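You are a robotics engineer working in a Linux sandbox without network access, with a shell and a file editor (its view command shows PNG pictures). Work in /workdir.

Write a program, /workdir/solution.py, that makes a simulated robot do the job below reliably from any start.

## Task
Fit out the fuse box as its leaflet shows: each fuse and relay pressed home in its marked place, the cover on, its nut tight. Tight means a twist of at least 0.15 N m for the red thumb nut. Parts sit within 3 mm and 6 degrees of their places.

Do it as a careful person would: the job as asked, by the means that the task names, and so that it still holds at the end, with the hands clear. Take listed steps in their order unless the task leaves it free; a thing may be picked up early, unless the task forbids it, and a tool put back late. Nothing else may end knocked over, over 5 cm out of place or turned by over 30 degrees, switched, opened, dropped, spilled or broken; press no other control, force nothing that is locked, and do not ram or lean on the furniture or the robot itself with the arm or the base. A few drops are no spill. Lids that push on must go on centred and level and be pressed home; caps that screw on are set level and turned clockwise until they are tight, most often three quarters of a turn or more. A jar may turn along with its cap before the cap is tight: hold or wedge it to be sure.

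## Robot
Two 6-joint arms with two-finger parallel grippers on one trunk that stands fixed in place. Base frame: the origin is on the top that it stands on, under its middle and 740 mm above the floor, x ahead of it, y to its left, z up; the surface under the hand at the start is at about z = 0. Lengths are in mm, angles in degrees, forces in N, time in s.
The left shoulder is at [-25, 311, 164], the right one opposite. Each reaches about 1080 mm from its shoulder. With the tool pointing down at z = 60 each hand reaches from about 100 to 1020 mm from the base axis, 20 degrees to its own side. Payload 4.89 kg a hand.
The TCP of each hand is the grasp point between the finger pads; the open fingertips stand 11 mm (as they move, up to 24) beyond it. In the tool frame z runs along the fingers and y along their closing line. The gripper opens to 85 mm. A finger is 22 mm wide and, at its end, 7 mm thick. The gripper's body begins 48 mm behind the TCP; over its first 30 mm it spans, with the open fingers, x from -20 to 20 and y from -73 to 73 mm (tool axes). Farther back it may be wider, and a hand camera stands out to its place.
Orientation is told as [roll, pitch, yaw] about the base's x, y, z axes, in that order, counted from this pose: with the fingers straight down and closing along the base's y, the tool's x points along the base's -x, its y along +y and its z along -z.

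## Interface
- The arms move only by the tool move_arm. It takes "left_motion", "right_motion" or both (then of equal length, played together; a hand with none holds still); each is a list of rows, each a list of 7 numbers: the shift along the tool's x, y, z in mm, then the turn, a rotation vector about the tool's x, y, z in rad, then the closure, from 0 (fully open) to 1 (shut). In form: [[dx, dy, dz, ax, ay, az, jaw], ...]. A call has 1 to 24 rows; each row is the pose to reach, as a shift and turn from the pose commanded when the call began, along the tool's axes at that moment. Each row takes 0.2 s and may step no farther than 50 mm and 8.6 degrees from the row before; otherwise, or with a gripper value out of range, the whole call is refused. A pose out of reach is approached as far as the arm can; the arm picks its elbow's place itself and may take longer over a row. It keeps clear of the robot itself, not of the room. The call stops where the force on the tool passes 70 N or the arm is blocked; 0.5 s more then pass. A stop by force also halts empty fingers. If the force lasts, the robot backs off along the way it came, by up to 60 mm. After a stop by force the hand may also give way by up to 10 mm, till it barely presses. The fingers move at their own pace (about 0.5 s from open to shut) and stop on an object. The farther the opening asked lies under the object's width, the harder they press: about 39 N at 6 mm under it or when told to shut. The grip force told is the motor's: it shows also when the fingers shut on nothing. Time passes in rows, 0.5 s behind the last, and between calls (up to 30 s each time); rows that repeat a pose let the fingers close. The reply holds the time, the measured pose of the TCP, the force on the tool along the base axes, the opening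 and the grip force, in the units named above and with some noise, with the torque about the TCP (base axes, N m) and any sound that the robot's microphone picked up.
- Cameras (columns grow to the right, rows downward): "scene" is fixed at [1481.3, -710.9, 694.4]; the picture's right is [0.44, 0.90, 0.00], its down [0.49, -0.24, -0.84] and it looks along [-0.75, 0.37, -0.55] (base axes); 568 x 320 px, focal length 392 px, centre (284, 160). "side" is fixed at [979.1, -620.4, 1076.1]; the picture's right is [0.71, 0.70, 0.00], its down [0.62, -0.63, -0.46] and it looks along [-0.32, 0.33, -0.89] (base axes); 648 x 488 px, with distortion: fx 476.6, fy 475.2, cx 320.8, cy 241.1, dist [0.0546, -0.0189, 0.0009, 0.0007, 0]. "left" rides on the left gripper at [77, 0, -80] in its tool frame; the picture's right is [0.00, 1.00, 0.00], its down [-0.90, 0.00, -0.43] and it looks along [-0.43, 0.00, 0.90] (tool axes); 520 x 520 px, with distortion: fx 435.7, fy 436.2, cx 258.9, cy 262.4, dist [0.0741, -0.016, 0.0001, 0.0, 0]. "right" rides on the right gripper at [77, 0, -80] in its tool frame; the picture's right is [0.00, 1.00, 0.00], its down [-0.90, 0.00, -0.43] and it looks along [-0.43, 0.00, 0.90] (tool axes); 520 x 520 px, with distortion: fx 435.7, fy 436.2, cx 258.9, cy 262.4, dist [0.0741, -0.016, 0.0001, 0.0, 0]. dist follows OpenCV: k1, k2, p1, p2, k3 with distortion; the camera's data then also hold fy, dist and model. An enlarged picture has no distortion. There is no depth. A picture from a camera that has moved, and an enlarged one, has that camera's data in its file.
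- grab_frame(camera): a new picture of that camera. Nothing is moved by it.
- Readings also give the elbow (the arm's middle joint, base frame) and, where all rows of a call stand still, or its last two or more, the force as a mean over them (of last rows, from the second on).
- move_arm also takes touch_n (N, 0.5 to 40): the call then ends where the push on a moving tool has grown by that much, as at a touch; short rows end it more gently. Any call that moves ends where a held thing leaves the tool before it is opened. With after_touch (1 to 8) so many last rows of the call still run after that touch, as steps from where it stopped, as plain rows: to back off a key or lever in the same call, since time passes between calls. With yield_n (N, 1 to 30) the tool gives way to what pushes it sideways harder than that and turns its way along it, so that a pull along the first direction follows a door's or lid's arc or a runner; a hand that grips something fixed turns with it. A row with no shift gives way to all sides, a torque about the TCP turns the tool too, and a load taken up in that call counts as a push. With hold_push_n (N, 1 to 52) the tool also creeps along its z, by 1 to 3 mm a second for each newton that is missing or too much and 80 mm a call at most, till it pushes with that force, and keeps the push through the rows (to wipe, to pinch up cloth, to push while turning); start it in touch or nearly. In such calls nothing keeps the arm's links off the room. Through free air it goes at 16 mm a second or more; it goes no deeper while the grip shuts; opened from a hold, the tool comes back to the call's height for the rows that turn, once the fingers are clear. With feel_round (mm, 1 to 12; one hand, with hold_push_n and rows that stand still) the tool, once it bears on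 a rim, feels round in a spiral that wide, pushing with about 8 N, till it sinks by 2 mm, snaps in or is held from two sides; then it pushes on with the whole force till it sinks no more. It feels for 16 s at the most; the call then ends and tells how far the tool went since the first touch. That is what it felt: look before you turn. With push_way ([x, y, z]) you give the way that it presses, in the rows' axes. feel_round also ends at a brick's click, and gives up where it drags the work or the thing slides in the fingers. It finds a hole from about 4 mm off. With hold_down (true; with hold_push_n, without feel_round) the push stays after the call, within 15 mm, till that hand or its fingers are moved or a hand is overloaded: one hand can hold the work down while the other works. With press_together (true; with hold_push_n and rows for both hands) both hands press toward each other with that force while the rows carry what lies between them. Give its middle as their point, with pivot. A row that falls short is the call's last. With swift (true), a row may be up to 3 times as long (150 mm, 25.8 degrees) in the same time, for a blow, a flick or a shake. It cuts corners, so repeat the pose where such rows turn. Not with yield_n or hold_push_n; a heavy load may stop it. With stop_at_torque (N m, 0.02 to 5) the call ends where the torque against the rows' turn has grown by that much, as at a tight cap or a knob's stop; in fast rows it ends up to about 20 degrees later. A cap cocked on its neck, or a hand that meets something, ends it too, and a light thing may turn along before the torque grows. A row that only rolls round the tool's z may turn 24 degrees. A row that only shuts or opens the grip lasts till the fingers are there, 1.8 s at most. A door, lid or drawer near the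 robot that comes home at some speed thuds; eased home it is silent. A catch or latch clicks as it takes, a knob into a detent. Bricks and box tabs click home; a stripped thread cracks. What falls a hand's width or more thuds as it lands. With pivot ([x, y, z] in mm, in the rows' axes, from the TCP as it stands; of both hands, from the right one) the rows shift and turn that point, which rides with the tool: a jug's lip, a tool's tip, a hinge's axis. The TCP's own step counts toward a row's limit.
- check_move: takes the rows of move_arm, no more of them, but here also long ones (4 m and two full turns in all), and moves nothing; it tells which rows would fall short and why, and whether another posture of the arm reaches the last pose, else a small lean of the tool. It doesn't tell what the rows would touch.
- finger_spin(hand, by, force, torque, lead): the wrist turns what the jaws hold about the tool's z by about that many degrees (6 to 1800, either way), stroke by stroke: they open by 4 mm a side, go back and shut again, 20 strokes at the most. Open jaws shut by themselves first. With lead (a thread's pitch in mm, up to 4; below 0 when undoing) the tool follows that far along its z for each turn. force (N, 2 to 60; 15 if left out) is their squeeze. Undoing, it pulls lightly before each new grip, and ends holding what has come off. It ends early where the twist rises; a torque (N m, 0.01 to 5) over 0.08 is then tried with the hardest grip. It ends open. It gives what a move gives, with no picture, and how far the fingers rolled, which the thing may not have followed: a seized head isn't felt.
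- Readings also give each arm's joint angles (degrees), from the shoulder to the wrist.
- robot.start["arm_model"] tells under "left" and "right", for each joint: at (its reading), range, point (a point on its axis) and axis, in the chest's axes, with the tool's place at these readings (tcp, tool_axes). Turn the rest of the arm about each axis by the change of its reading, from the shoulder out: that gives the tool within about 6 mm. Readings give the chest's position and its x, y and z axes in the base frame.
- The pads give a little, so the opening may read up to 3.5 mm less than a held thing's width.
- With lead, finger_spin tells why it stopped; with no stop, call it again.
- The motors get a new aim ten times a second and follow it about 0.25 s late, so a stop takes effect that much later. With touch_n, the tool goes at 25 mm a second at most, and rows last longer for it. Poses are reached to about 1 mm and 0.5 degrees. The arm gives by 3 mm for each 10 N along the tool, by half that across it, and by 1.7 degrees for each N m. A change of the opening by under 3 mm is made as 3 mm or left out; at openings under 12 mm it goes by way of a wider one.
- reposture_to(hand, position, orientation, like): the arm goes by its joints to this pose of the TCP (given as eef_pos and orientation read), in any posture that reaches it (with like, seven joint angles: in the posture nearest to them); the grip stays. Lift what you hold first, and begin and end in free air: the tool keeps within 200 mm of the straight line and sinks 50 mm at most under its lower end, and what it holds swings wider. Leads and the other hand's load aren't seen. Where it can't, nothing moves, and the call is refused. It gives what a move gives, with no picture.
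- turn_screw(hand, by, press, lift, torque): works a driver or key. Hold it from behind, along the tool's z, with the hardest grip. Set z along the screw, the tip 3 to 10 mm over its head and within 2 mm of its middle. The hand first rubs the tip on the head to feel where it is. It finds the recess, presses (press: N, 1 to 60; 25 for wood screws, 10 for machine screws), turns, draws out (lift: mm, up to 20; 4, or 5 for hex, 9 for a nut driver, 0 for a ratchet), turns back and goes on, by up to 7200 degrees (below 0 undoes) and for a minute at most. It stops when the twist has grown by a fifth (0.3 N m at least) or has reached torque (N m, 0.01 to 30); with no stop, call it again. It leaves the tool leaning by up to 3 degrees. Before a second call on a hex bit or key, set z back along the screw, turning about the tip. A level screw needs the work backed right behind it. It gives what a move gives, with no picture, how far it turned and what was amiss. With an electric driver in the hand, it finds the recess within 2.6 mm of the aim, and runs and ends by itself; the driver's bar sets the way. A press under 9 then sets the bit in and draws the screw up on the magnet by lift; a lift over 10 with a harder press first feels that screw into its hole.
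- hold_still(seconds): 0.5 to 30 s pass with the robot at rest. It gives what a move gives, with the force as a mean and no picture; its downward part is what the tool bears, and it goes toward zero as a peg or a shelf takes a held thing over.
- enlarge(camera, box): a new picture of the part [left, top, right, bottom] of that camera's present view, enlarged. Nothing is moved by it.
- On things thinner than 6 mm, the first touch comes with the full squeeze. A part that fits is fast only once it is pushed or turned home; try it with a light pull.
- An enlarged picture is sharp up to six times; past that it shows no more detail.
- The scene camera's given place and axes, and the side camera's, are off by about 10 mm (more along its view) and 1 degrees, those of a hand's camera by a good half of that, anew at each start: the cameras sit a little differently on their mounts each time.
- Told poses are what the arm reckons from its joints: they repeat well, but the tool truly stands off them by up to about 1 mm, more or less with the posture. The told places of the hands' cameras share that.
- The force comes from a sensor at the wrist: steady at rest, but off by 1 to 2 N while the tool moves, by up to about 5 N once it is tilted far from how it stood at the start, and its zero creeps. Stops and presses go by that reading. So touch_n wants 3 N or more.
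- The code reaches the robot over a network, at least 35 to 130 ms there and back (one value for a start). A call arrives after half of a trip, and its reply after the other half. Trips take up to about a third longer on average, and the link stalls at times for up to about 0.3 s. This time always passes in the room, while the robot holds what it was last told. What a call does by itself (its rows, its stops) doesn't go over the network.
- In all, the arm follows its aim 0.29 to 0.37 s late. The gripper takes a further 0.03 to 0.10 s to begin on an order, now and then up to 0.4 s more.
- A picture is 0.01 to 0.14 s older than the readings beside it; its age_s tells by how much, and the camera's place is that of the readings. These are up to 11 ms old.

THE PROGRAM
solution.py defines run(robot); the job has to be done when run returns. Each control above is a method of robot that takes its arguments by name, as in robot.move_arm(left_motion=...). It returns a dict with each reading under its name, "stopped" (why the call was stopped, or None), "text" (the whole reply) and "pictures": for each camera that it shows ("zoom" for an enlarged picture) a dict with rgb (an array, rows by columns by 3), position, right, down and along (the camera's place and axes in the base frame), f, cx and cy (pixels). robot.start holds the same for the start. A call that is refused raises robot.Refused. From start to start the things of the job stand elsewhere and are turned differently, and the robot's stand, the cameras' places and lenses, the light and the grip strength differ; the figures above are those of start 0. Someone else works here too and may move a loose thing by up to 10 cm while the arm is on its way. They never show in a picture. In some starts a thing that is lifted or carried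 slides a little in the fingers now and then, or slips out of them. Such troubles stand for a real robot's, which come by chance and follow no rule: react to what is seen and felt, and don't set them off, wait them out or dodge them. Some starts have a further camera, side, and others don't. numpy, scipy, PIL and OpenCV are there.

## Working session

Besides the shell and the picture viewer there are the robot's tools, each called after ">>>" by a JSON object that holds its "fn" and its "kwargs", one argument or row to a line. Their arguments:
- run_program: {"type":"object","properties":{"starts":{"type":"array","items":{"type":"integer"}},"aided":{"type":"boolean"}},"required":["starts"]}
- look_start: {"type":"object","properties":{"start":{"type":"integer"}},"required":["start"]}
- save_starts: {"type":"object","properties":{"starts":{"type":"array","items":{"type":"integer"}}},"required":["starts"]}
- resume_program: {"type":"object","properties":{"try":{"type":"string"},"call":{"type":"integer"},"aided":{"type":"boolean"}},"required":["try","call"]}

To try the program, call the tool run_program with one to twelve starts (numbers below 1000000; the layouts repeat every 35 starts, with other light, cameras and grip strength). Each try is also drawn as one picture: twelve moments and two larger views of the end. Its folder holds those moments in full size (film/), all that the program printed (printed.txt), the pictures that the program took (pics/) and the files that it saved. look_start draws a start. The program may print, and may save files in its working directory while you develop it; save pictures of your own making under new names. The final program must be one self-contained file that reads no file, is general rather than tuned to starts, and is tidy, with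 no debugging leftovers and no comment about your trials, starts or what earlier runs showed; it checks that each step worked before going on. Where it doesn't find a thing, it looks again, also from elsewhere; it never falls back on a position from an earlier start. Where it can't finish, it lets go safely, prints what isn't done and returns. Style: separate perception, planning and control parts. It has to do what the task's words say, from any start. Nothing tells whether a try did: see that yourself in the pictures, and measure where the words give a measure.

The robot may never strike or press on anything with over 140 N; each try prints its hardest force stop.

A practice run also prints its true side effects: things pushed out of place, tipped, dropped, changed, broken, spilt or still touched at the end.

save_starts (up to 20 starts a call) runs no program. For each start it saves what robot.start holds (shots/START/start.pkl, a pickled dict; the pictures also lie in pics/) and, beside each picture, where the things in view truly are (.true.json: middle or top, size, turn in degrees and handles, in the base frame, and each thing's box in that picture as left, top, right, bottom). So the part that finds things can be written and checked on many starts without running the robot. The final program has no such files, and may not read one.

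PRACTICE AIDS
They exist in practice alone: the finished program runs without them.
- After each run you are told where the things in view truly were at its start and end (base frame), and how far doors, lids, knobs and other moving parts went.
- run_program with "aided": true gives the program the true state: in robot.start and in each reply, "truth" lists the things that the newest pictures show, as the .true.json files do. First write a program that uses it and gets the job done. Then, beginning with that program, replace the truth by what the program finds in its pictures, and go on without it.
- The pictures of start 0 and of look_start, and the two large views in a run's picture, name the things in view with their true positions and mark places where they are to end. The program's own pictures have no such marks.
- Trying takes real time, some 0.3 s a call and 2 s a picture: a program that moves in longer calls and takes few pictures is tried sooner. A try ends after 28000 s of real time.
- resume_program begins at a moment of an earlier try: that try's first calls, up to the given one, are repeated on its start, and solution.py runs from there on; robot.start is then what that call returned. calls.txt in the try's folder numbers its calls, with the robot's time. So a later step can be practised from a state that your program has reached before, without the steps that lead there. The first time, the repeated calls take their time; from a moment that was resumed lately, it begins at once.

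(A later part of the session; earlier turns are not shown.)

>>> {"fn": "run_program", "kwargs": {
  "starts": [139,700,35002,7004,141,350006,7008,710,3512,70014,716,35019],
  "aided": false
}}

```text
start 139: the program ran to its end; ended at 930 s after 406 calls; force stops 0; side effects: none; picture: runs/034_start139/film.png
truly, at the start (base frame, mm): fuse block middle [853.0, -228.0, 47.0], turned 1.0 degrees; clear fuse cover middle [1054.0, -340.0, 34.0], turned 91.0 degrees; large yellow fuse middle [781.0, -441.0, 4.0], turned 83.0 degrees; large green fuse middle [800.0, -366.0, 4.0], turned -125.0 degrees; large orange fuse middle [486.0, -231.0, 4.0], turned -27.0 degrees; large red fuse middle [548.0, -465.0, 4.0], turned -109.0 degrees; large blue fuse middle [960.0, -376.0, 4.0], turned -44.0 degrees; large white fuse middle [869.0, -374.0, 4.0], turned -73.0 degrees; black relay middle [540.0, -342.0, 14.0], turned 170.0 degrees; grey relay middle [563.0, -397.0, 14.0], turned 63.0 degrees; red thumb nut middle [907.0, -437.0, 8.0], turned 16.0 degrees; model boat leaflet middle [519.0, 30.0, 133.0], turned -90.0 degrees; cabin roof middle [372.0, 30.0, 21.0], turned -90.0 degrees; roof rest middle [372.0, 30.0, 6.0], turned -90.0 degrees; model water can middle [325.0, -403.0, 25.0], turned -90.0 degrees; mushroom vent middle [325.0, -351.0, 20.0], turned -90.0 degrees
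truly, at the end (base frame, mm): fuse block middle [851.0, -229.0, 47.0], turned 1.0 degrees; clear fuse cover middle [852.0, -229.0, 48.0], turned -179.0 degrees; large yellow fuse middle [785.0, -255.0, 39.0], turned 1.0 degrees; large green fuse middle [812.0, -254.0, 39.0], turned 1.0 degrees; large orange fuse middle [838.0, -253.0, 39.0], turned 1.0 degrees; large red fuse middle [865.0, -252.0, 39.0], turned 1.0 degrees; large blue fuse middle [892.0, -252.0, 39.0], turned 1.0 degrees; large white fuse middle [919.0, -252.0, 39.0], turned 1.0 degrees; black relay middle [811.0, -208.0, 42.0], turned -179.0 degrees; grey relay middle [891.0, -206.0, 42.0], turned 1.0 degrees; red thumb nut middle [851.0, -229.0, 88.0], turned 5.0 degrees; fuse stand middle [648.0, -315.0, 9.0], turned 0.0 degrees; model boat leaflet middle [519.0, 30.0, 133.0], turned -90.0 degrees; model water can middle [325.0, -403.0, 25.0], turned -90.0 degrees

start 700: the program ran to its end; ended at 1041 s after 452 calls; force stops 0; side effects: none; picture: runs/034_start700/film.png
truly, at the start (base frame, mm): fuse block middle [856.0, -236.0, 47.0], turned 4.0 degrees; clear fuse cover middle [1066.0, -268.0, 34.0], turned 83.0 degrees; large yellow fuse middle [503.0, -317.0, 4.0], turned -162.0 degrees; large green fuse middle [686.0, -455.0, 4.0], turned -6.0 degrees; large orange fuse middle [807.0, -448.0, 4.0], turned 119.0 degrees; large red fuse middle [562.0, -429.0, 4.0], turned 11.0 degrees; large blue fuse middle [486.0, -423.0, 4.0], turned 154.0 degrees; large white fuse middle [874.0, -419.0, 4.0], turned 102.0 degrees; black relay middle [564.0, -216.0, 14.0], turned -90.0 degrees; grey relay middle [736.0, -441.0, 14.0], turned 80.0 degrees; red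 thumb nut middle [1000.0, -430.0, 8.0], turned 145.0 degrees; model boat leaflet middle [519.0, 30.0, 133.0], turned -90.0 degrees; model water can middle [325.0, -403.0, 25.0], turned -90.0 degrees; mushroom vent middle [325.0, -351.0, 20.0], turned -90.0 degrees; model chimney middle [325.0, -299.0, 30.0], turned -90.0 degrees; bow board middle [255.0, -403.0, 32.0], turned -90.0 degrees
truly, at the end (base frame, mm): fuse block middle [855.0, -236.0, 47.0], turned 4.0 degrees; clear fuse cover middle [855.0, -235.0, 47.0], turned 4.0 degrees; large yellow fuse middle [789.0, -264.0, 39.0], turned -176.0 degrees; large green fuse middle [816.0, -263.0, 39.0], turned 4.0 degrees; large orange fuse middle [843.0, -261.0, 39.0], turned -176.0 degrees; large red fuse middle [870.0, -259.0, 39.0], turned -176.0 degrees; large blue fuse middle [897.0, -257.0, 39.0], turned -176.0 degrees; large white fuse middle [924.0, -256.0, 39.0], turned 4.0 degrees; black relay middle [813.0, -216.0, 42.0], turned -176.0 degrees; grey relay middle [893.0, -211.0, 42.0], turned 4.0 degrees; red thumb nut middle [855.0, -236.0, 88.0], turned 135.0 degrees; fuse stand middle [648.0, -315.0, 9.0], turned 0.0 degrees; model boat leaflet middle [519.0, 30.0, 133.0], turned -90.0 degrees; red cabin middle [340.0, 330.0, 21.0], turned -90.0 degrees; model water can middle [325.0, -403.0, 25.0], turned -90.0 degrees
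truly, parts that move: kitchen scale tare button slides from 0 (shut) to 2 (open) mm: -0 at the start, -0 to -0 on the way, -0 at the end

start 35002: the program ran to its end; ended at 1102 s after 451 calls; force stops 0; side effects: none; picture: runs/034_start35002/film.png
truly, at the start (base frame, mm): fuse block middle [856.0, -226.0, 47.0], turned -4.0 degrees; clear fuse cover middle [1077.0, -277.0, 34.0], turned 86.0 degrees; large yellow fuse middle [743.0, -350.0, 4.0], turned -159.0 degrees; large green fuse middle [546.0, -361.0, 4.0], turned 39.0 degrees; large orange fuse middle [811.0, -334.0, 4.0], turned 99.0 degrees; large red fuse middle [567.0, -423.0, 4.0], turned -83.0 degrees; large blue fuse middle [735.0, -445.0, 4.0], turned 72.0 degrees; large white fuse middle [505.0, -284.0, 4.0], turned 88.0 degrees; black relay middle [799.0, -406.0, 14.0], turned -177.0 degrees; grey relay middle [883.0, -382.0, 14.0], turned 68.0 degrees; red thumb nut middle [871.0, -454.0, 8.0], turned 152.0 degrees; model boat leaflet middle [519.0, 30.0, 133.0], turned -90.0 degrees; cabin roof middle [372.0, 30.0, 21.0], turned -90.0 degrees; roof rest middle [372.0, 30.0, 6.0], turned -90.0 degrees; model hull middle [255.0, 30.0, 26.0], turned -90.0 degrees; mushroom vent middle [325.0, -247.0, 20.0], turned -90.0 degrees
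truly, at the end (base frame, mm): fuse block middle [852.0, -226.0, 47.0], turned -3.0 degrees; clear fuse cover middle [852.0, -226.0, 48.0], turned 177.0 degrees; large yellow fuse middle [783.0, -246.0, 39.0], turned -3.0 degrees; large green fuse middle [810.0, -248.0, 39.0], turned -3.0 degrees; large orange fuse middle [837.0, -249.0, 39.0], turned 177.0 degrees; large red fuse middle [864.0, -251.0, 39.0], turned 177.0 degrees; large blue fuse middle [891.0, -252.0, 39.0], turned -3.0 degrees; large white fuse middle [917.0, -254.0, 39.0], turned -3.0 degrees; black relay middle [813.0, -202.0, 42.0], turned -3.0 degrees; grey relay middle [893.0, -207.0, 42.0], turned -3.0 degrees; red thumb nut middle [852.0, -226.0, 88.0], turned 147.0 degrees; fuse stand middle [648.0, -313.0, 9.0], turned 0.0 degrees; model boat leaflet middle [519.0, 30.0, 133.0], turned -90.0 degrees; model water can middle [325.0, -403.0, 25.0], turned -90.0 degrees

start 7004: the program ran to its end; ended at 1893 s after 985 calls; force stops 0; side effects: none; picture: runs/034_start7004/film.png
truly, at the start (base frame, mm): fuse block middle [860.0, -235.0, 47.0], turned 0.0 degrees; clear fuse cover middle [1087.0, -286.0, 34.0], turned 88.0 degrees; large yellow fuse middle [891.0, -376.0, 4.0], turned -67.0 degrees; large green fuse middle [794.0, -463.0, 4.0], turned 80.0 degrees; large orange fuse middle [563.0, -465.0, 4.0], turned 72.0 degrees; large red fuse middle [734.0, -414.0, 4.0], turned -179.0 degrees; large blue fuse middle [772.0, -336.0, 4.0], turned 63.0 degrees; large white fuse middle [969.0, -434.0, 4.0], turned -122.0 degrees; black relay middle [543.0, -355.0, 14.0], turned 125.0 degrees; grey relay middle [841.0, -444.0, 14.0], turned 90.0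 degrees; red thumb nut middle [916.0, -428.0, 8.0], turned 90.0 degrees; model boat leaflet middle [519.0, 30.0, 133.0], turned -90.0 degrees; cabin roof middle [372.0, 30.0, 21.0], turned -90.0 degrees; roof rest middle [372.0, 30.0, 6.0], turned -90.0 degrees; model water can middle [325.0, -403.0, 25.0], turned -90.0 degrees; model hull middle [255.0, 30.0, 26.0], turned -90.0 degrees
truly, at the end (base frame, mm): fuse block middle [861.0, -232.0, 47.0], turned -1.0 degrees; clear fuse cover middle [1087.0, -286.0, 34.0], turned 88.0 degrees; large yellow fuse middle [891.0, -376.0, 4.0], turned -67.0 degrees; large green fuse middle [820.0, -255.0, 39.0], turned -1.0 degrees; large orange fuse middle [847.0, -256.0, 39.0], turned -1.0 degrees; large red fuse middle [874.0, -256.0, 39.0], turned 179.0 degrees; large blue fuse middle [901.0, -257.0, 39.0], turned -1.0 degrees; large white fuse middle [928.0, -257.0, 39.0], turned -1.0 degrees; black relay middle [821.0, -209.0, 42.0], turned -1.0 degrees; grey relay middle [901.0, -211.0, 42.0], turned -1.0 degrees; red thumb nut middle [916.0, -428.0, 8.0], turned 90.0 degrees; fuse stand middle [648.0, -314.0, 9.0], turned 0.0 degrees; model boat leaflet middle [519.0, 30.0, 133.0], turned -90.0 degrees; model water can middle [325.0, -403.0, 25.0], turned -90.0 degrees
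Not done: the yellow fuse (it is nowhere to be seen).
Not done: the cover (its turn never came).
Not done: the thumb nut (its turn never came).

start 141: the program ran to its end; ended at 1006 s after 450 calls; force stops 0; side effects: none; picture: runs/034_start141/film.png
truly, at the start (base frame, mm): fuse block middle [857.0, -221.0, 47.0], turned 1.0 degrees; clear fuse cover middle [941.0, -386.0, 34.0], turned -168.0 degrees; large yellow fuse middle [538.0, -219.0, 4.0], turned -95.0 degrees; large green fuse middle [635.0, -491.0, 4.0], turned -58.0 degrees; large orange fuse middle [776.0, -439.0, 4.0], turned 25.0 degrees; large red fuse middle [552.0, -365.0, 4.0], turned -101.0 degrees; large blue fuse middle [786.0, -385.0, 4.0], turned -65.0 degrees; large white fuse middle [502.0, -292.0, 4.0], turned 96.0 degrees; black relay middle [620.0, -270.0, 26.0], turned 0.0 degrees; grey relay middle [541.0, -439.0, 14.0], turned -90.0 degrees; red thumb nut middle [1081.0, -410.0, 8.0], turned -142.0 degrees; model boat leaflet middle [519.0, 30.0, 133.0], turned -90.0 degrees; cabin roof middle [372.0, 30.0, 21.0], turned -90.0 degrees; roof rest middle [372.0, 30.0, 6.0], turned -90.0 degrees; model hull middle [255.0, 30.0, 26.0], turned -90.0 degrees; mushroom vent middle [325.0, -247.0, 20.0], turned -90.0 degrees
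truly, at the end (base frame, mm): fuse block middle [856.0, -220.0, 47.0], turned 1.0 degrees; clear fuse cover middle [855.0, -220.0, 48.0], turned -178.0 degrees; large yellow fuse middle [789.0, -246.0, 39.0], turned 1.0 degrees; large green fuse middle [816.0, -245.0, 39.0], turned 1.0 degrees; large orange fuse middle [843.0, -244.0, 39.0], turned -179.0 degrees; large red fuse middle [870.0, -244.0, 39.0], turned -179.0 degrees; large blue fuse middle [897.0, -243.0, 39.0], turned -179.0 degrees; large white fuse middle [924.0, -243.0, 39.0], turned 1.0 degrees; black relay middle [815.0, -199.0, 42.0], turned 1.0 degrees; grey relay middle [895.0, -197.0, 42.0], turned 1.0 degrees; red thumb nut middle [856.0, -220.0, 88.0], turned -113.0 degrees; fuse stand middle [648.0, -315.0, 9.0], turned 0.0 degrees; model boat leaflet middle [519.0, 30.0, 133.0], turned -90.0 degrees; model water can middle [325.0, -403.0, 25.0], turned -90.0 degrees
truly, parts that move: kitchen scale tare button slides from 0 (shut) to 2 (open) mm: -0 at the start, -0 to -0 on the way, -0 at the end

start 350006: the program ran to its end; ended at 1166 s after 514 calls; force stops 0; side effects: none; picture: runs/034_start350006/film.png
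truly, at the start (base frame, mm): fuse block middle [860.0, -235.0, 47.0], turned 0.0 degrees; clear fuse cover middle [1086.0, -339.0, 34.0], turned 95.0 degrees; large yellow fuse middle [724.0, -244.0, 9.0], turned 172.0 degrees; large green fuse middle [832.0, -358.0, 4.0], turned 68.0 degrees; large orange fuse middle [658.0, -168.0, 4.0], turned 150.0 degrees; large red fuse middle [496.0, -304.0, 4.0], turned -53.0 degrees; large blue fuse middle [514.0, -397.0, 4.0], turned -73.0 degrees; large white fuse middle [737.0, -352.0, 4.0], turned 41.0 degrees; black relay middle [854.0, -416.0, 14.0], turned -176.0 degrees; grey relay middle [767.0, -434.0, 14.0], turned -43.0 degrees; red thumb nut middle [933.0, -386.0, 8.0], turned 169.0 degrees; model boat leaflet middle [519.0, 30.0, 133.0], turned -90.0 degrees; model water can middle [325.0, -403.0, 25.0], turned -90.0 degrees; mushroom vent middle [325.0, -351.0, 20.0], turned -90.0 degrees; bow board middle [255.0, -403.0, 32.0], turned -90.0 degrees; model chimney middle [325.0, -299.0, 30.0], turned -90.0 degrees
truly, at the end (base frame, mm): fuse block middle [860.0, -236.0, 47.0], turned 1.0 degrees; clear fuse cover middle [861.0, -236.0, 48.0], turned -179.0 degrees; large yellow fuse middle [793.0, -261.0, 39.0], turned 1.0 degrees; large green fuse middle [820.0, -260.0, 39.0], turned 1.0 degrees; large orange fuse middle [847.0, -259.0, 39.0], turned -179.0 degrees; large red fuse middle [874.0, -259.0, 39.0], turned -179.0 degrees; large blue fuse middle [901.0, -260.0, 39.0], turned 1.0 degrees; large white fuse middle [928.0, -259.0, 39.0], turned 1.0 degrees; black relay middle [820.0, -214.0, 42.0], turned 1.0 degrees; grey relay middle [900.0, -213.0, 42.0], turned 1.0 degrees; red thumb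 nut middle [860.0, -236.0, 88.0], turned 145.0 degrees; fuse stand middle [648.0, -315.0, 9.0], turned 0.0 degrees; model boat leaflet middle [519.0, 30.0, 133.0], turned -90.0 degrees; red cabin middle [340.0, 330.0, 21.0], turned -90.0 degrees; model water can middle [325.0, -403.0, 25.0], turned -90.0 degrees
truly, parts that move: kitchen scale tare button slides from 0 (shut) to 2 (open) mm: -0 at the start, -0 to -0 on the way, -0 at the end

start 7008: the program ran to its end; ended at 1072 s after 440 calls; force stops 0; side effects: none; picture: runs/034_start7008/film.png
truly, at the start (base frame, mm): fuse block middle [864.0, -282.0, 47.0], turned -1.0 degrees; clear fuse cover middle [1081.0, -298.0, 34.0], turned 85.0 degrees; large yellow fuse middle [745.0, -498.0, 4.0], turned 45.0 degrees; large green fuse middle [1004.0, -451.0, 4.0], turned -73.0 degrees; large orange fuse middle [484.0, -419.0, 4.0], turned 33.0 degrees; large red fuse middle [485.0, -306.0, 4.0], turned -135.0 degrees; large blue fuse middle [553.0, -357.0, 4.0], turned 58.0 degrees; large white fuse middle [556.0, -297.0, 4.0], turned 14.0 degrees; black relay middle [825.0, -408.0, 14.0], turned 30.0 degrees; grey relay middle [692.0, -209.0, 14.0], turned 161.0 degrees; red thumb nut middle [878.0, -468.0, 8.0], turned 174.0 degrees; model boat leaflet middle [519.0, -20.0, 133.0], turned -90.0 degrees; cabin roof middle [372.0, -20.0, 21.0], turned -90.0 degrees; roof rest middle [372.0, -20.0, 6.0], turned -90.0 degrees; model hull middle [255.0, -20.0, 26.0], turned -90.0 degrees; model water can middle [325.0, -453.0, 25.0], turned -90.0 degrees
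truly, at the end (base frame, mm): fuse block middle [863.0, -281.0, 47.0], turned -1.0 degrees; clear fuse cover middle [864.0, -280.0, 48.0], turned -1.0 degrees; large yellow fuse middle [795.0, -305.0, 39.0], turned -1.0 degrees; large green fuse middle [822.0, -305.0, 39.0], turned -1.0 degrees; large orange fuse middle [849.0, -305.0, 39.0], turned -1.0 degrees; large red fuse middle [876.0, -306.0, 39.0], turned -1.0 degrees; large blue fuse middle [903.0, -306.0, 39.0], turned -1.0 degrees; large white fuse middle [930.0, -306.0, 39.0], turned -1.0 degrees; black relay middle [823.0, -259.0, 42.0], turned -1.0 degrees; grey relay middle [903.0, -259.0, 42.0], turned -1.0 degrees; red thumb nut middle [863.0, -281.0, 88.0], turned 146.0 degrees; fuse stand middle [649.0, -365.0, 9.0], turned 0.0 degrees; red cabin middle [340.0, 280.0, 21.0], turned -90.0 degrees; model water can middle [325.0, -453.0, 25.0], turned -90.0 degrees; model chimney middle [325.0, -349.0, 30.0], turned -90.0 degrees; mushroom vent middle [325.0, -401.0, 20.0], turned -90.0 degrees
truly, parts that move: kitchen scale tare button slides from 0 (shut) to 2 (open) mm: -0 at the start, -0 to -0 on the way, -0 at the end

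start 710: the program ran to its end; ended at 1104 s after 481 calls; force stops 0; side effects: none; picture: runs/034_start710/film.png
truly, at the start (base frame, mm): fuse block middle [843.0, -235.0, 47.0], turned 0.0 degrees; clear fuse cover middle [1058.0, -331.0, 34.0], turned 83.0 degrees; large yellow fuse middle [665.0, -165.0, 4.0], turned -161.0 degrees; large green fuse middle [946.0, -436.0, 4.0], turned -61.0 degrees; large orange fuse middle [927.0, -369.0, 4.0], turned 27.0 degrees; large red fuse middle [766.0, -454.0, 4.0], turned -165.0 degrees; large blue fuse middle [826.0, -444.0, 4.0], turned 74.0 degrees; large white fuse middle [525.0, -243.0, 4.0], turned -131.0 degrees; black relay middle [753.0, -398.0, 14.0], turned 157.0 degrees; grey relay middle [539.0, -341.0, 14.0], turned -60.0 degrees; red thumb nut middle [846.0, -372.0, 8.0], turned 162.0 degrees; model boat leaflet middle [519.0, 30.0, 133.0], turned -90.0 degrees; cabin roof middle [372.0, 30.0, 21.0], turned -90.0 degrees; fuse box leaflet middle [870.0, -31.0, 133.0], turned 0.0 degrees; model water can middle [325.0, -403.0, 25.0], turned -90.0 degrees; model hull middle [255.0, 30.0, 26.0], turned -90.0 degrees
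truly, at the end (base frame, mm): fuse block middle [842.0, -235.0, 47.0], turned 0.0 degrees; clear fuse cover middle [843.0, -235.0, 48.0], turned -180.0 degrees; large yellow fuse middle [774.0, -259.0, 39.0], turned 0.0 degrees; large green fuse middle [801.0, -259.0, 39.0], turned -180.0 degrees; large orange fuse middle [828.0, -259.0, 39.0], turned 0.0 degrees; large red fuse middle [855.0, -259.0, 39.0], turned -180.0 degrees; large blue fuse middle [882.0, -259.0, 39.0], turned -180.0 degrees; large white fuse middle [909.0, -259.0, 39.0], turned -180.0 degrees; black relay middle [802.0, -213.0, 42.0], turned -180.0 degrees; grey relay middle [882.0, -213.0, 42.0], turned -180.0 degrees; red thumb nut middle [842.0, -235.0, 88.0], turned 156.0 degrees; fuse stand middle [648.0, -315.0, 9.0], turned 0.0 degrees; model boat leaflet middle [519.0, 30.0, 133.0], turned -90.0 degrees; model water can middle [325.0, -403.0, 25.0], turned -90.0 degrees

start 3512: the program ran to its end; ended at 1139 s after 487 calls; force stops 0; side effects: none; picture: runs/034_start3512/film.png
truly, at the start (base frame, mm): fuse block middle [815.0, -421.0, 47.0], turned 163.0 degrees; clear fuse cover middle [1038.0, -333.0, 34.0], turned 89.0 degrees; large yellow fuse middle [858.0, -259.0, 4.0], turned 161.0 degrees; large green fuse middle [526.0, -257.0, 4.0], turned -92.0 degrees; large orange fuse middle [621.0, -205.0, 4.0], turned 2.0 degrees; large red fuse middle [785.0, -268.0, 4.0], turned -57.0 degrees; large blue fuse middle [502.0, -488.0, 4.0], turned 3.0 degrees; large white fuse middle [774.0, -231.0, 4.0], turned -54.0 degrees; black relay middle [656.0, -220.0, 14.0], turned 112.0 degrees; grey relay middle [473.0, -371.0, 14.0], turned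 -6.0 degrees; red thumb nut middle [988.0, -456.0, 8.0], turned 175.0 degrees; model boat leaflet middle [469.0, -20.0, 133.0], turned -90.0 degrees; cabin roof middle [322.0, -20.0, 21.0], turned -90.0 degrees; roof rest middle [322.0, -20.0, 6.0], turned -90.0 degrees; model water can middle [275.0, -453.0, 25.0], turned -90.0 degrees; mushroom vent middle [275.0, -401.0, 20.0], turned -90.0 degrees
truly, at the end (base frame, mm): fuse block middle [813.0, -421.0, 47.0], turned 163.0 degrees; clear fuse cover middle [812.0, -421.0, 48.0], turned -18.0 degrees; large yellow fuse middle [884.0, -418.0, 39.0], turned -17.0 degrees; large green fuse middle [859.0, -410.0, 39.0], turned -17.0 degrees; large orange fuse middle [833.0, -402.0, 39.0], turned -17.0 degrees; large red fuse middle [807.0, -394.0, 39.0], turned 163.0 degrees; large blue fuse middle [781.0, -386.0, 39.0], turned -17.0 degrees; large white fuse middle [756.0, -378.0, 39.0], turned -17.0 degrees; black relay middle [844.0, -454.0, 42.0], turned 163.0 degrees; grey relay middle [768.0, -430.0, 42.0], turned -17.0 degrees; red thumb nut middle [813.0, -421.0, 88.0], turned 167.0 degrees; fuse stand middle [598.0, -365.0, 9.0], turned 0.0 degrees; red cabin middle [290.0, 280.0, 21.0], turned -90.0 degrees; fuse box leaflet middle [820.0, -81.0, 133.0], turned 0.0 degrees; model boat leaflet middle [469.0, -20.0, 133.0], turned -90.0 degrees
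truly, parts that move: kitchen scale tare button slides from 0 (shut) to 2 (open) mm: -0 at the start, -0 to -0 on the way, -0 at the end

start 70014: the program ran to its end; ended at 1058 s after 448 calls; force stops 0; side effects: none; picture: runs/034_start70014/film.png
truly, at the start (base frame, mm): fuse block middle [867.0, -221.0, 47.0], turned 1.0 degrees; clear fuse cover middle [1085.0, -287.0, 34.0], turned 96.0 degrees; large yellow fuse middle [705.0, -172.0, 4.0], turned -134.0 degrees; large green fuse middle [490.0, -309.0, 4.0], turned 111.0 degrees; large orange fuse middle [526.0, -444.0, 4.0], turned -41.0 degrees; large red fuse middle [937.0, -421.0, 4.0], turned -79.0 degrees; large blue fuse middle [515.0, -250.0, 4.0], turned -120.0 degrees; large white fuse middle [879.0, -372.0, 4.0], turned 76.0 degrees; black relay middle [782.0, -385.0, 14.0], turned -141.0 degrees; grey relay middle [744.0, -448.0, 14.0], turned -32.0 degrees; red thumb nut middle [1102.0, -431.0, 8.0], turned 142.0 degrees; model boat leaflet middle [519.0, 30.0, 133.0], turned -90.0 degrees; model water can middle [325.0, -403.0, 25.0], turned -90.0 degrees; mushroom vent middle [325.0, -351.0, 20.0], turned -90.0 degrees; model chimney middle [325.0, -299.0, 30.0], turned -90.0 degrees; cabin roof middle [372.0, 30.0, 21.0], turned -90.0 degrees
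truly, at the end (base frame, mm): fuse block middle [866.0, -221.0, 47.0], turned 1.0 degrees; clear fuse cover middle [867.0, -221.0, 48.0], turned -179.0 degrees; large yellow fuse middle [799.0, -245.0, 39.0], turned 1.0 degrees; large green fuse middle [826.0, -245.0, 39.0], turned 1.0 degrees; large orange fuse middle [853.0, -245.0, 39.0], turned 1.0 degrees; large red fuse middle [880.0, -244.0, 39.0], turned 1.0 degrees; large blue fuse middle [907.0, -244.0, 39.0], turned 1.0 degrees; large white fuse middle [934.0, -244.0, 39.0], turned 1.0 degrees; black relay middle [826.0, -199.0, 42.0], turned 1.0 degrees; grey relay middle [906.0, -198.0, 42.0], turned 1.0 degrees; red thumb nut middle [866.0, -221.0, 88.0], turned 128.0 degrees; fuse stand middle [648.0, -314.0, 9.0], turned 0.0 degrees; model boat leaflet middle [519.0, 30.0, 133.0], turned -90.0 degrees; model water can middle [325.0, -403.0, 25.0], turned -90.0 degrees
truly, parts that move: kitchen scale tare button slides from 0 (shut) to 2 (open) mm: -0 at the start, -0 to -0 on the way, -0 at the end

start 716: the program ran to its end; ended at 957 s after 410 calls; force stops 0; side effects: none; picture: runs/034_start716/film.png
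truly, at the start (base frame, mm): fuse block middle [808.0, -283.0, 47.0], turned 1.0 degrees; clear fuse cover middle [1010.0, -391.0, 34.0], turned 84.0 degrees; large yellow fuse middle [811.0, -408.0, 4.0], turned 107.0 degrees; large green fuse middle [742.0, -385.0, 4.0], turned 47.0 degrees; large orange fuse middle [440.0, -321.0, 4.0], turned 22.0 degrees; large red fuse middle [472.0, -400.0, 4.0], turned -138.0 degrees; large blue fuse middle [895.0, -439.0, 4.0], turned -82.0 degrees; large white fuse middle [881.0, -485.0, 4.0], turned 140.0 degrees; black relay middle [468.0, -479.0, 14.0], turned 135.0 degrees; grey relay middle [699.0, -446.0, 14.0], turned -26.0 degrees; red thumb nut middle [729.0, -504.0, 8.0], turned -15.0 degrees; model boat leaflet middle [469.0, -20.0, 133.0], turned -90.0 degrees; cabin roof middle [322.0, -20.0, 21.0], turned -90.0 degrees; roof rest middle [322.0, -20.0, 6.0], turned -90.0 degrees; model hull middle [205.0, -20.0, 26.0], turned -90.0 degrees; model water can middle [275.0, -453.0, 25.0], turned -90.0 degrees
truly, at the end (base frame, mm): fuse block middle [807.0, -283.0, 47.0], turned 1.0 degrees; clear fuse cover middle [808.0, -284.0, 48.0], turned -179.0 degrees; large yellow fuse middle [740.0, -308.0, 39.0], turned 1.0 degrees; large green fuse middle [767.0, -307.0, 39.0], turned 1.0 degrees; large orange fuse middle [794.0, -307.0, 39.0], turned 1.0 degrees; large red fuse middle [821.0, -307.0, 39.0], turned 1.0 degrees; large blue fuse middle [848.0, -306.0, 39.0], turned 1.0 degrees; large white fuse middle [875.0, -306.0, 39.0], turned 1.0 degrees; black relay middle [767.0, -261.0, 42.0], turned 1.0 degrees; grey relay middle [847.0, -260.0, 42.0], turned 1.0 degrees; red thumb nut middle [807.0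, -283.0, 88.0], turned -2.0 degrees; fuse stand middle [598.0, -367.0, 9.0], turned 0.0 degrees; red cabin middle [290.0, 280.0, 21.0], turned -90.0 degrees; model boat leaflet middle [469.0, -20.0, 133.0], turned -90.0 degrees

start 35019: the program ran to its end; ended at 1018 s after 439 calls; force stops 0; side effects: none; picture: runs/034_start35019/film.png
truly, at the start (base frame, mm): fuse block middle [850.0, -242.0, 47.0], turned -3.0 degrees; clear fuse cover middle [1075.0, -262.0, 34.0], turned 99.0 degrees; large yellow fuse middle [840.0, -389.0, 4.0], turned -59.0 degrees; large green fuse middle [946.0, -398.0, 4.0], turned 31.0 degrees; large orange fuse middle [505.0, -236.0, 4.0], turned -158.0 degrees; large red fuse middle [559.0, -273.0, 4.0], turned 91.0 degrees; large blue fuse middle [723.0, -448.0, 4.0], turned 13.0 degrees; large white fuse middle [770.0, -362.0, 4.0], turned 58.0 degrees; black relay middle [778.0, -450.0, 14.0], turned -77.0 degrees; grey relay middle [552.0, -439.0, 14.0], turned 91.0 degrees; red thumb nut middle [1072.0, -412.0, 8.0], turned -42.0 degrees; model boat leaflet middle [519.0, 30.0, 133.0], turned -90.0 degrees; model water can middle [325.0, -403.0, 25.0], turned -90.0 degrees; model chimney middle [325.0, -299.0, 30.0], turned -90.0 degrees; bow board middle [255.0, -403.0, 32.0], turned -90.0 degrees; model headlamp middle [255.0, -351.0, 25.0], turned -90.0 degrees
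truly, at the end (base frame, mm): fuse block middle [849.0, -242.0, 47.0], turned -3.0 degrees; clear fuse cover middle [850.0, -242.0, 48.0], turned 177.0 degrees; large yellow fuse middle [780.0, -262.0, 39.0], turned -3.0 degrees; large green fuse middle [807.0, -264.0, 39.0], turned -3.0 degrees; large orange fuse middle [834.0, -265.0, 39.0], turned -3.0 degrees; large red fuse middle [861.0, -266.0, 39.0], turned -3.0 degrees; large blue fuse middle [888.0, -269.0, 39.0], turned -3.0 degrees; large white fuse middle [915.0, -270.0, 39.0], turned -3.0 degrees; black relay middle [810.0, -218.0, 42.0], turned -3.0 degrees; grey relay middle [890.0, -222.0, 42.0], turned -3.0 degrees; red thumb nut middle [849.0, -242.0, 88.0], turned -79.0 degrees; fuse stand middle [648.0, -316.0, 9.0], turned 0.0 degrees; model boat leaflet middle [519.0, 32.0, 133.0], turned -90.0 degrees; model water can middle [325.0, -403.0, 25.0], turned -90.0 degrees
truly, parts that move: kitchen scale tare button slides from 0 (shut) to 2 (open) mm: -0 at the start, -0 to -0 on the way, -0 at the end
```

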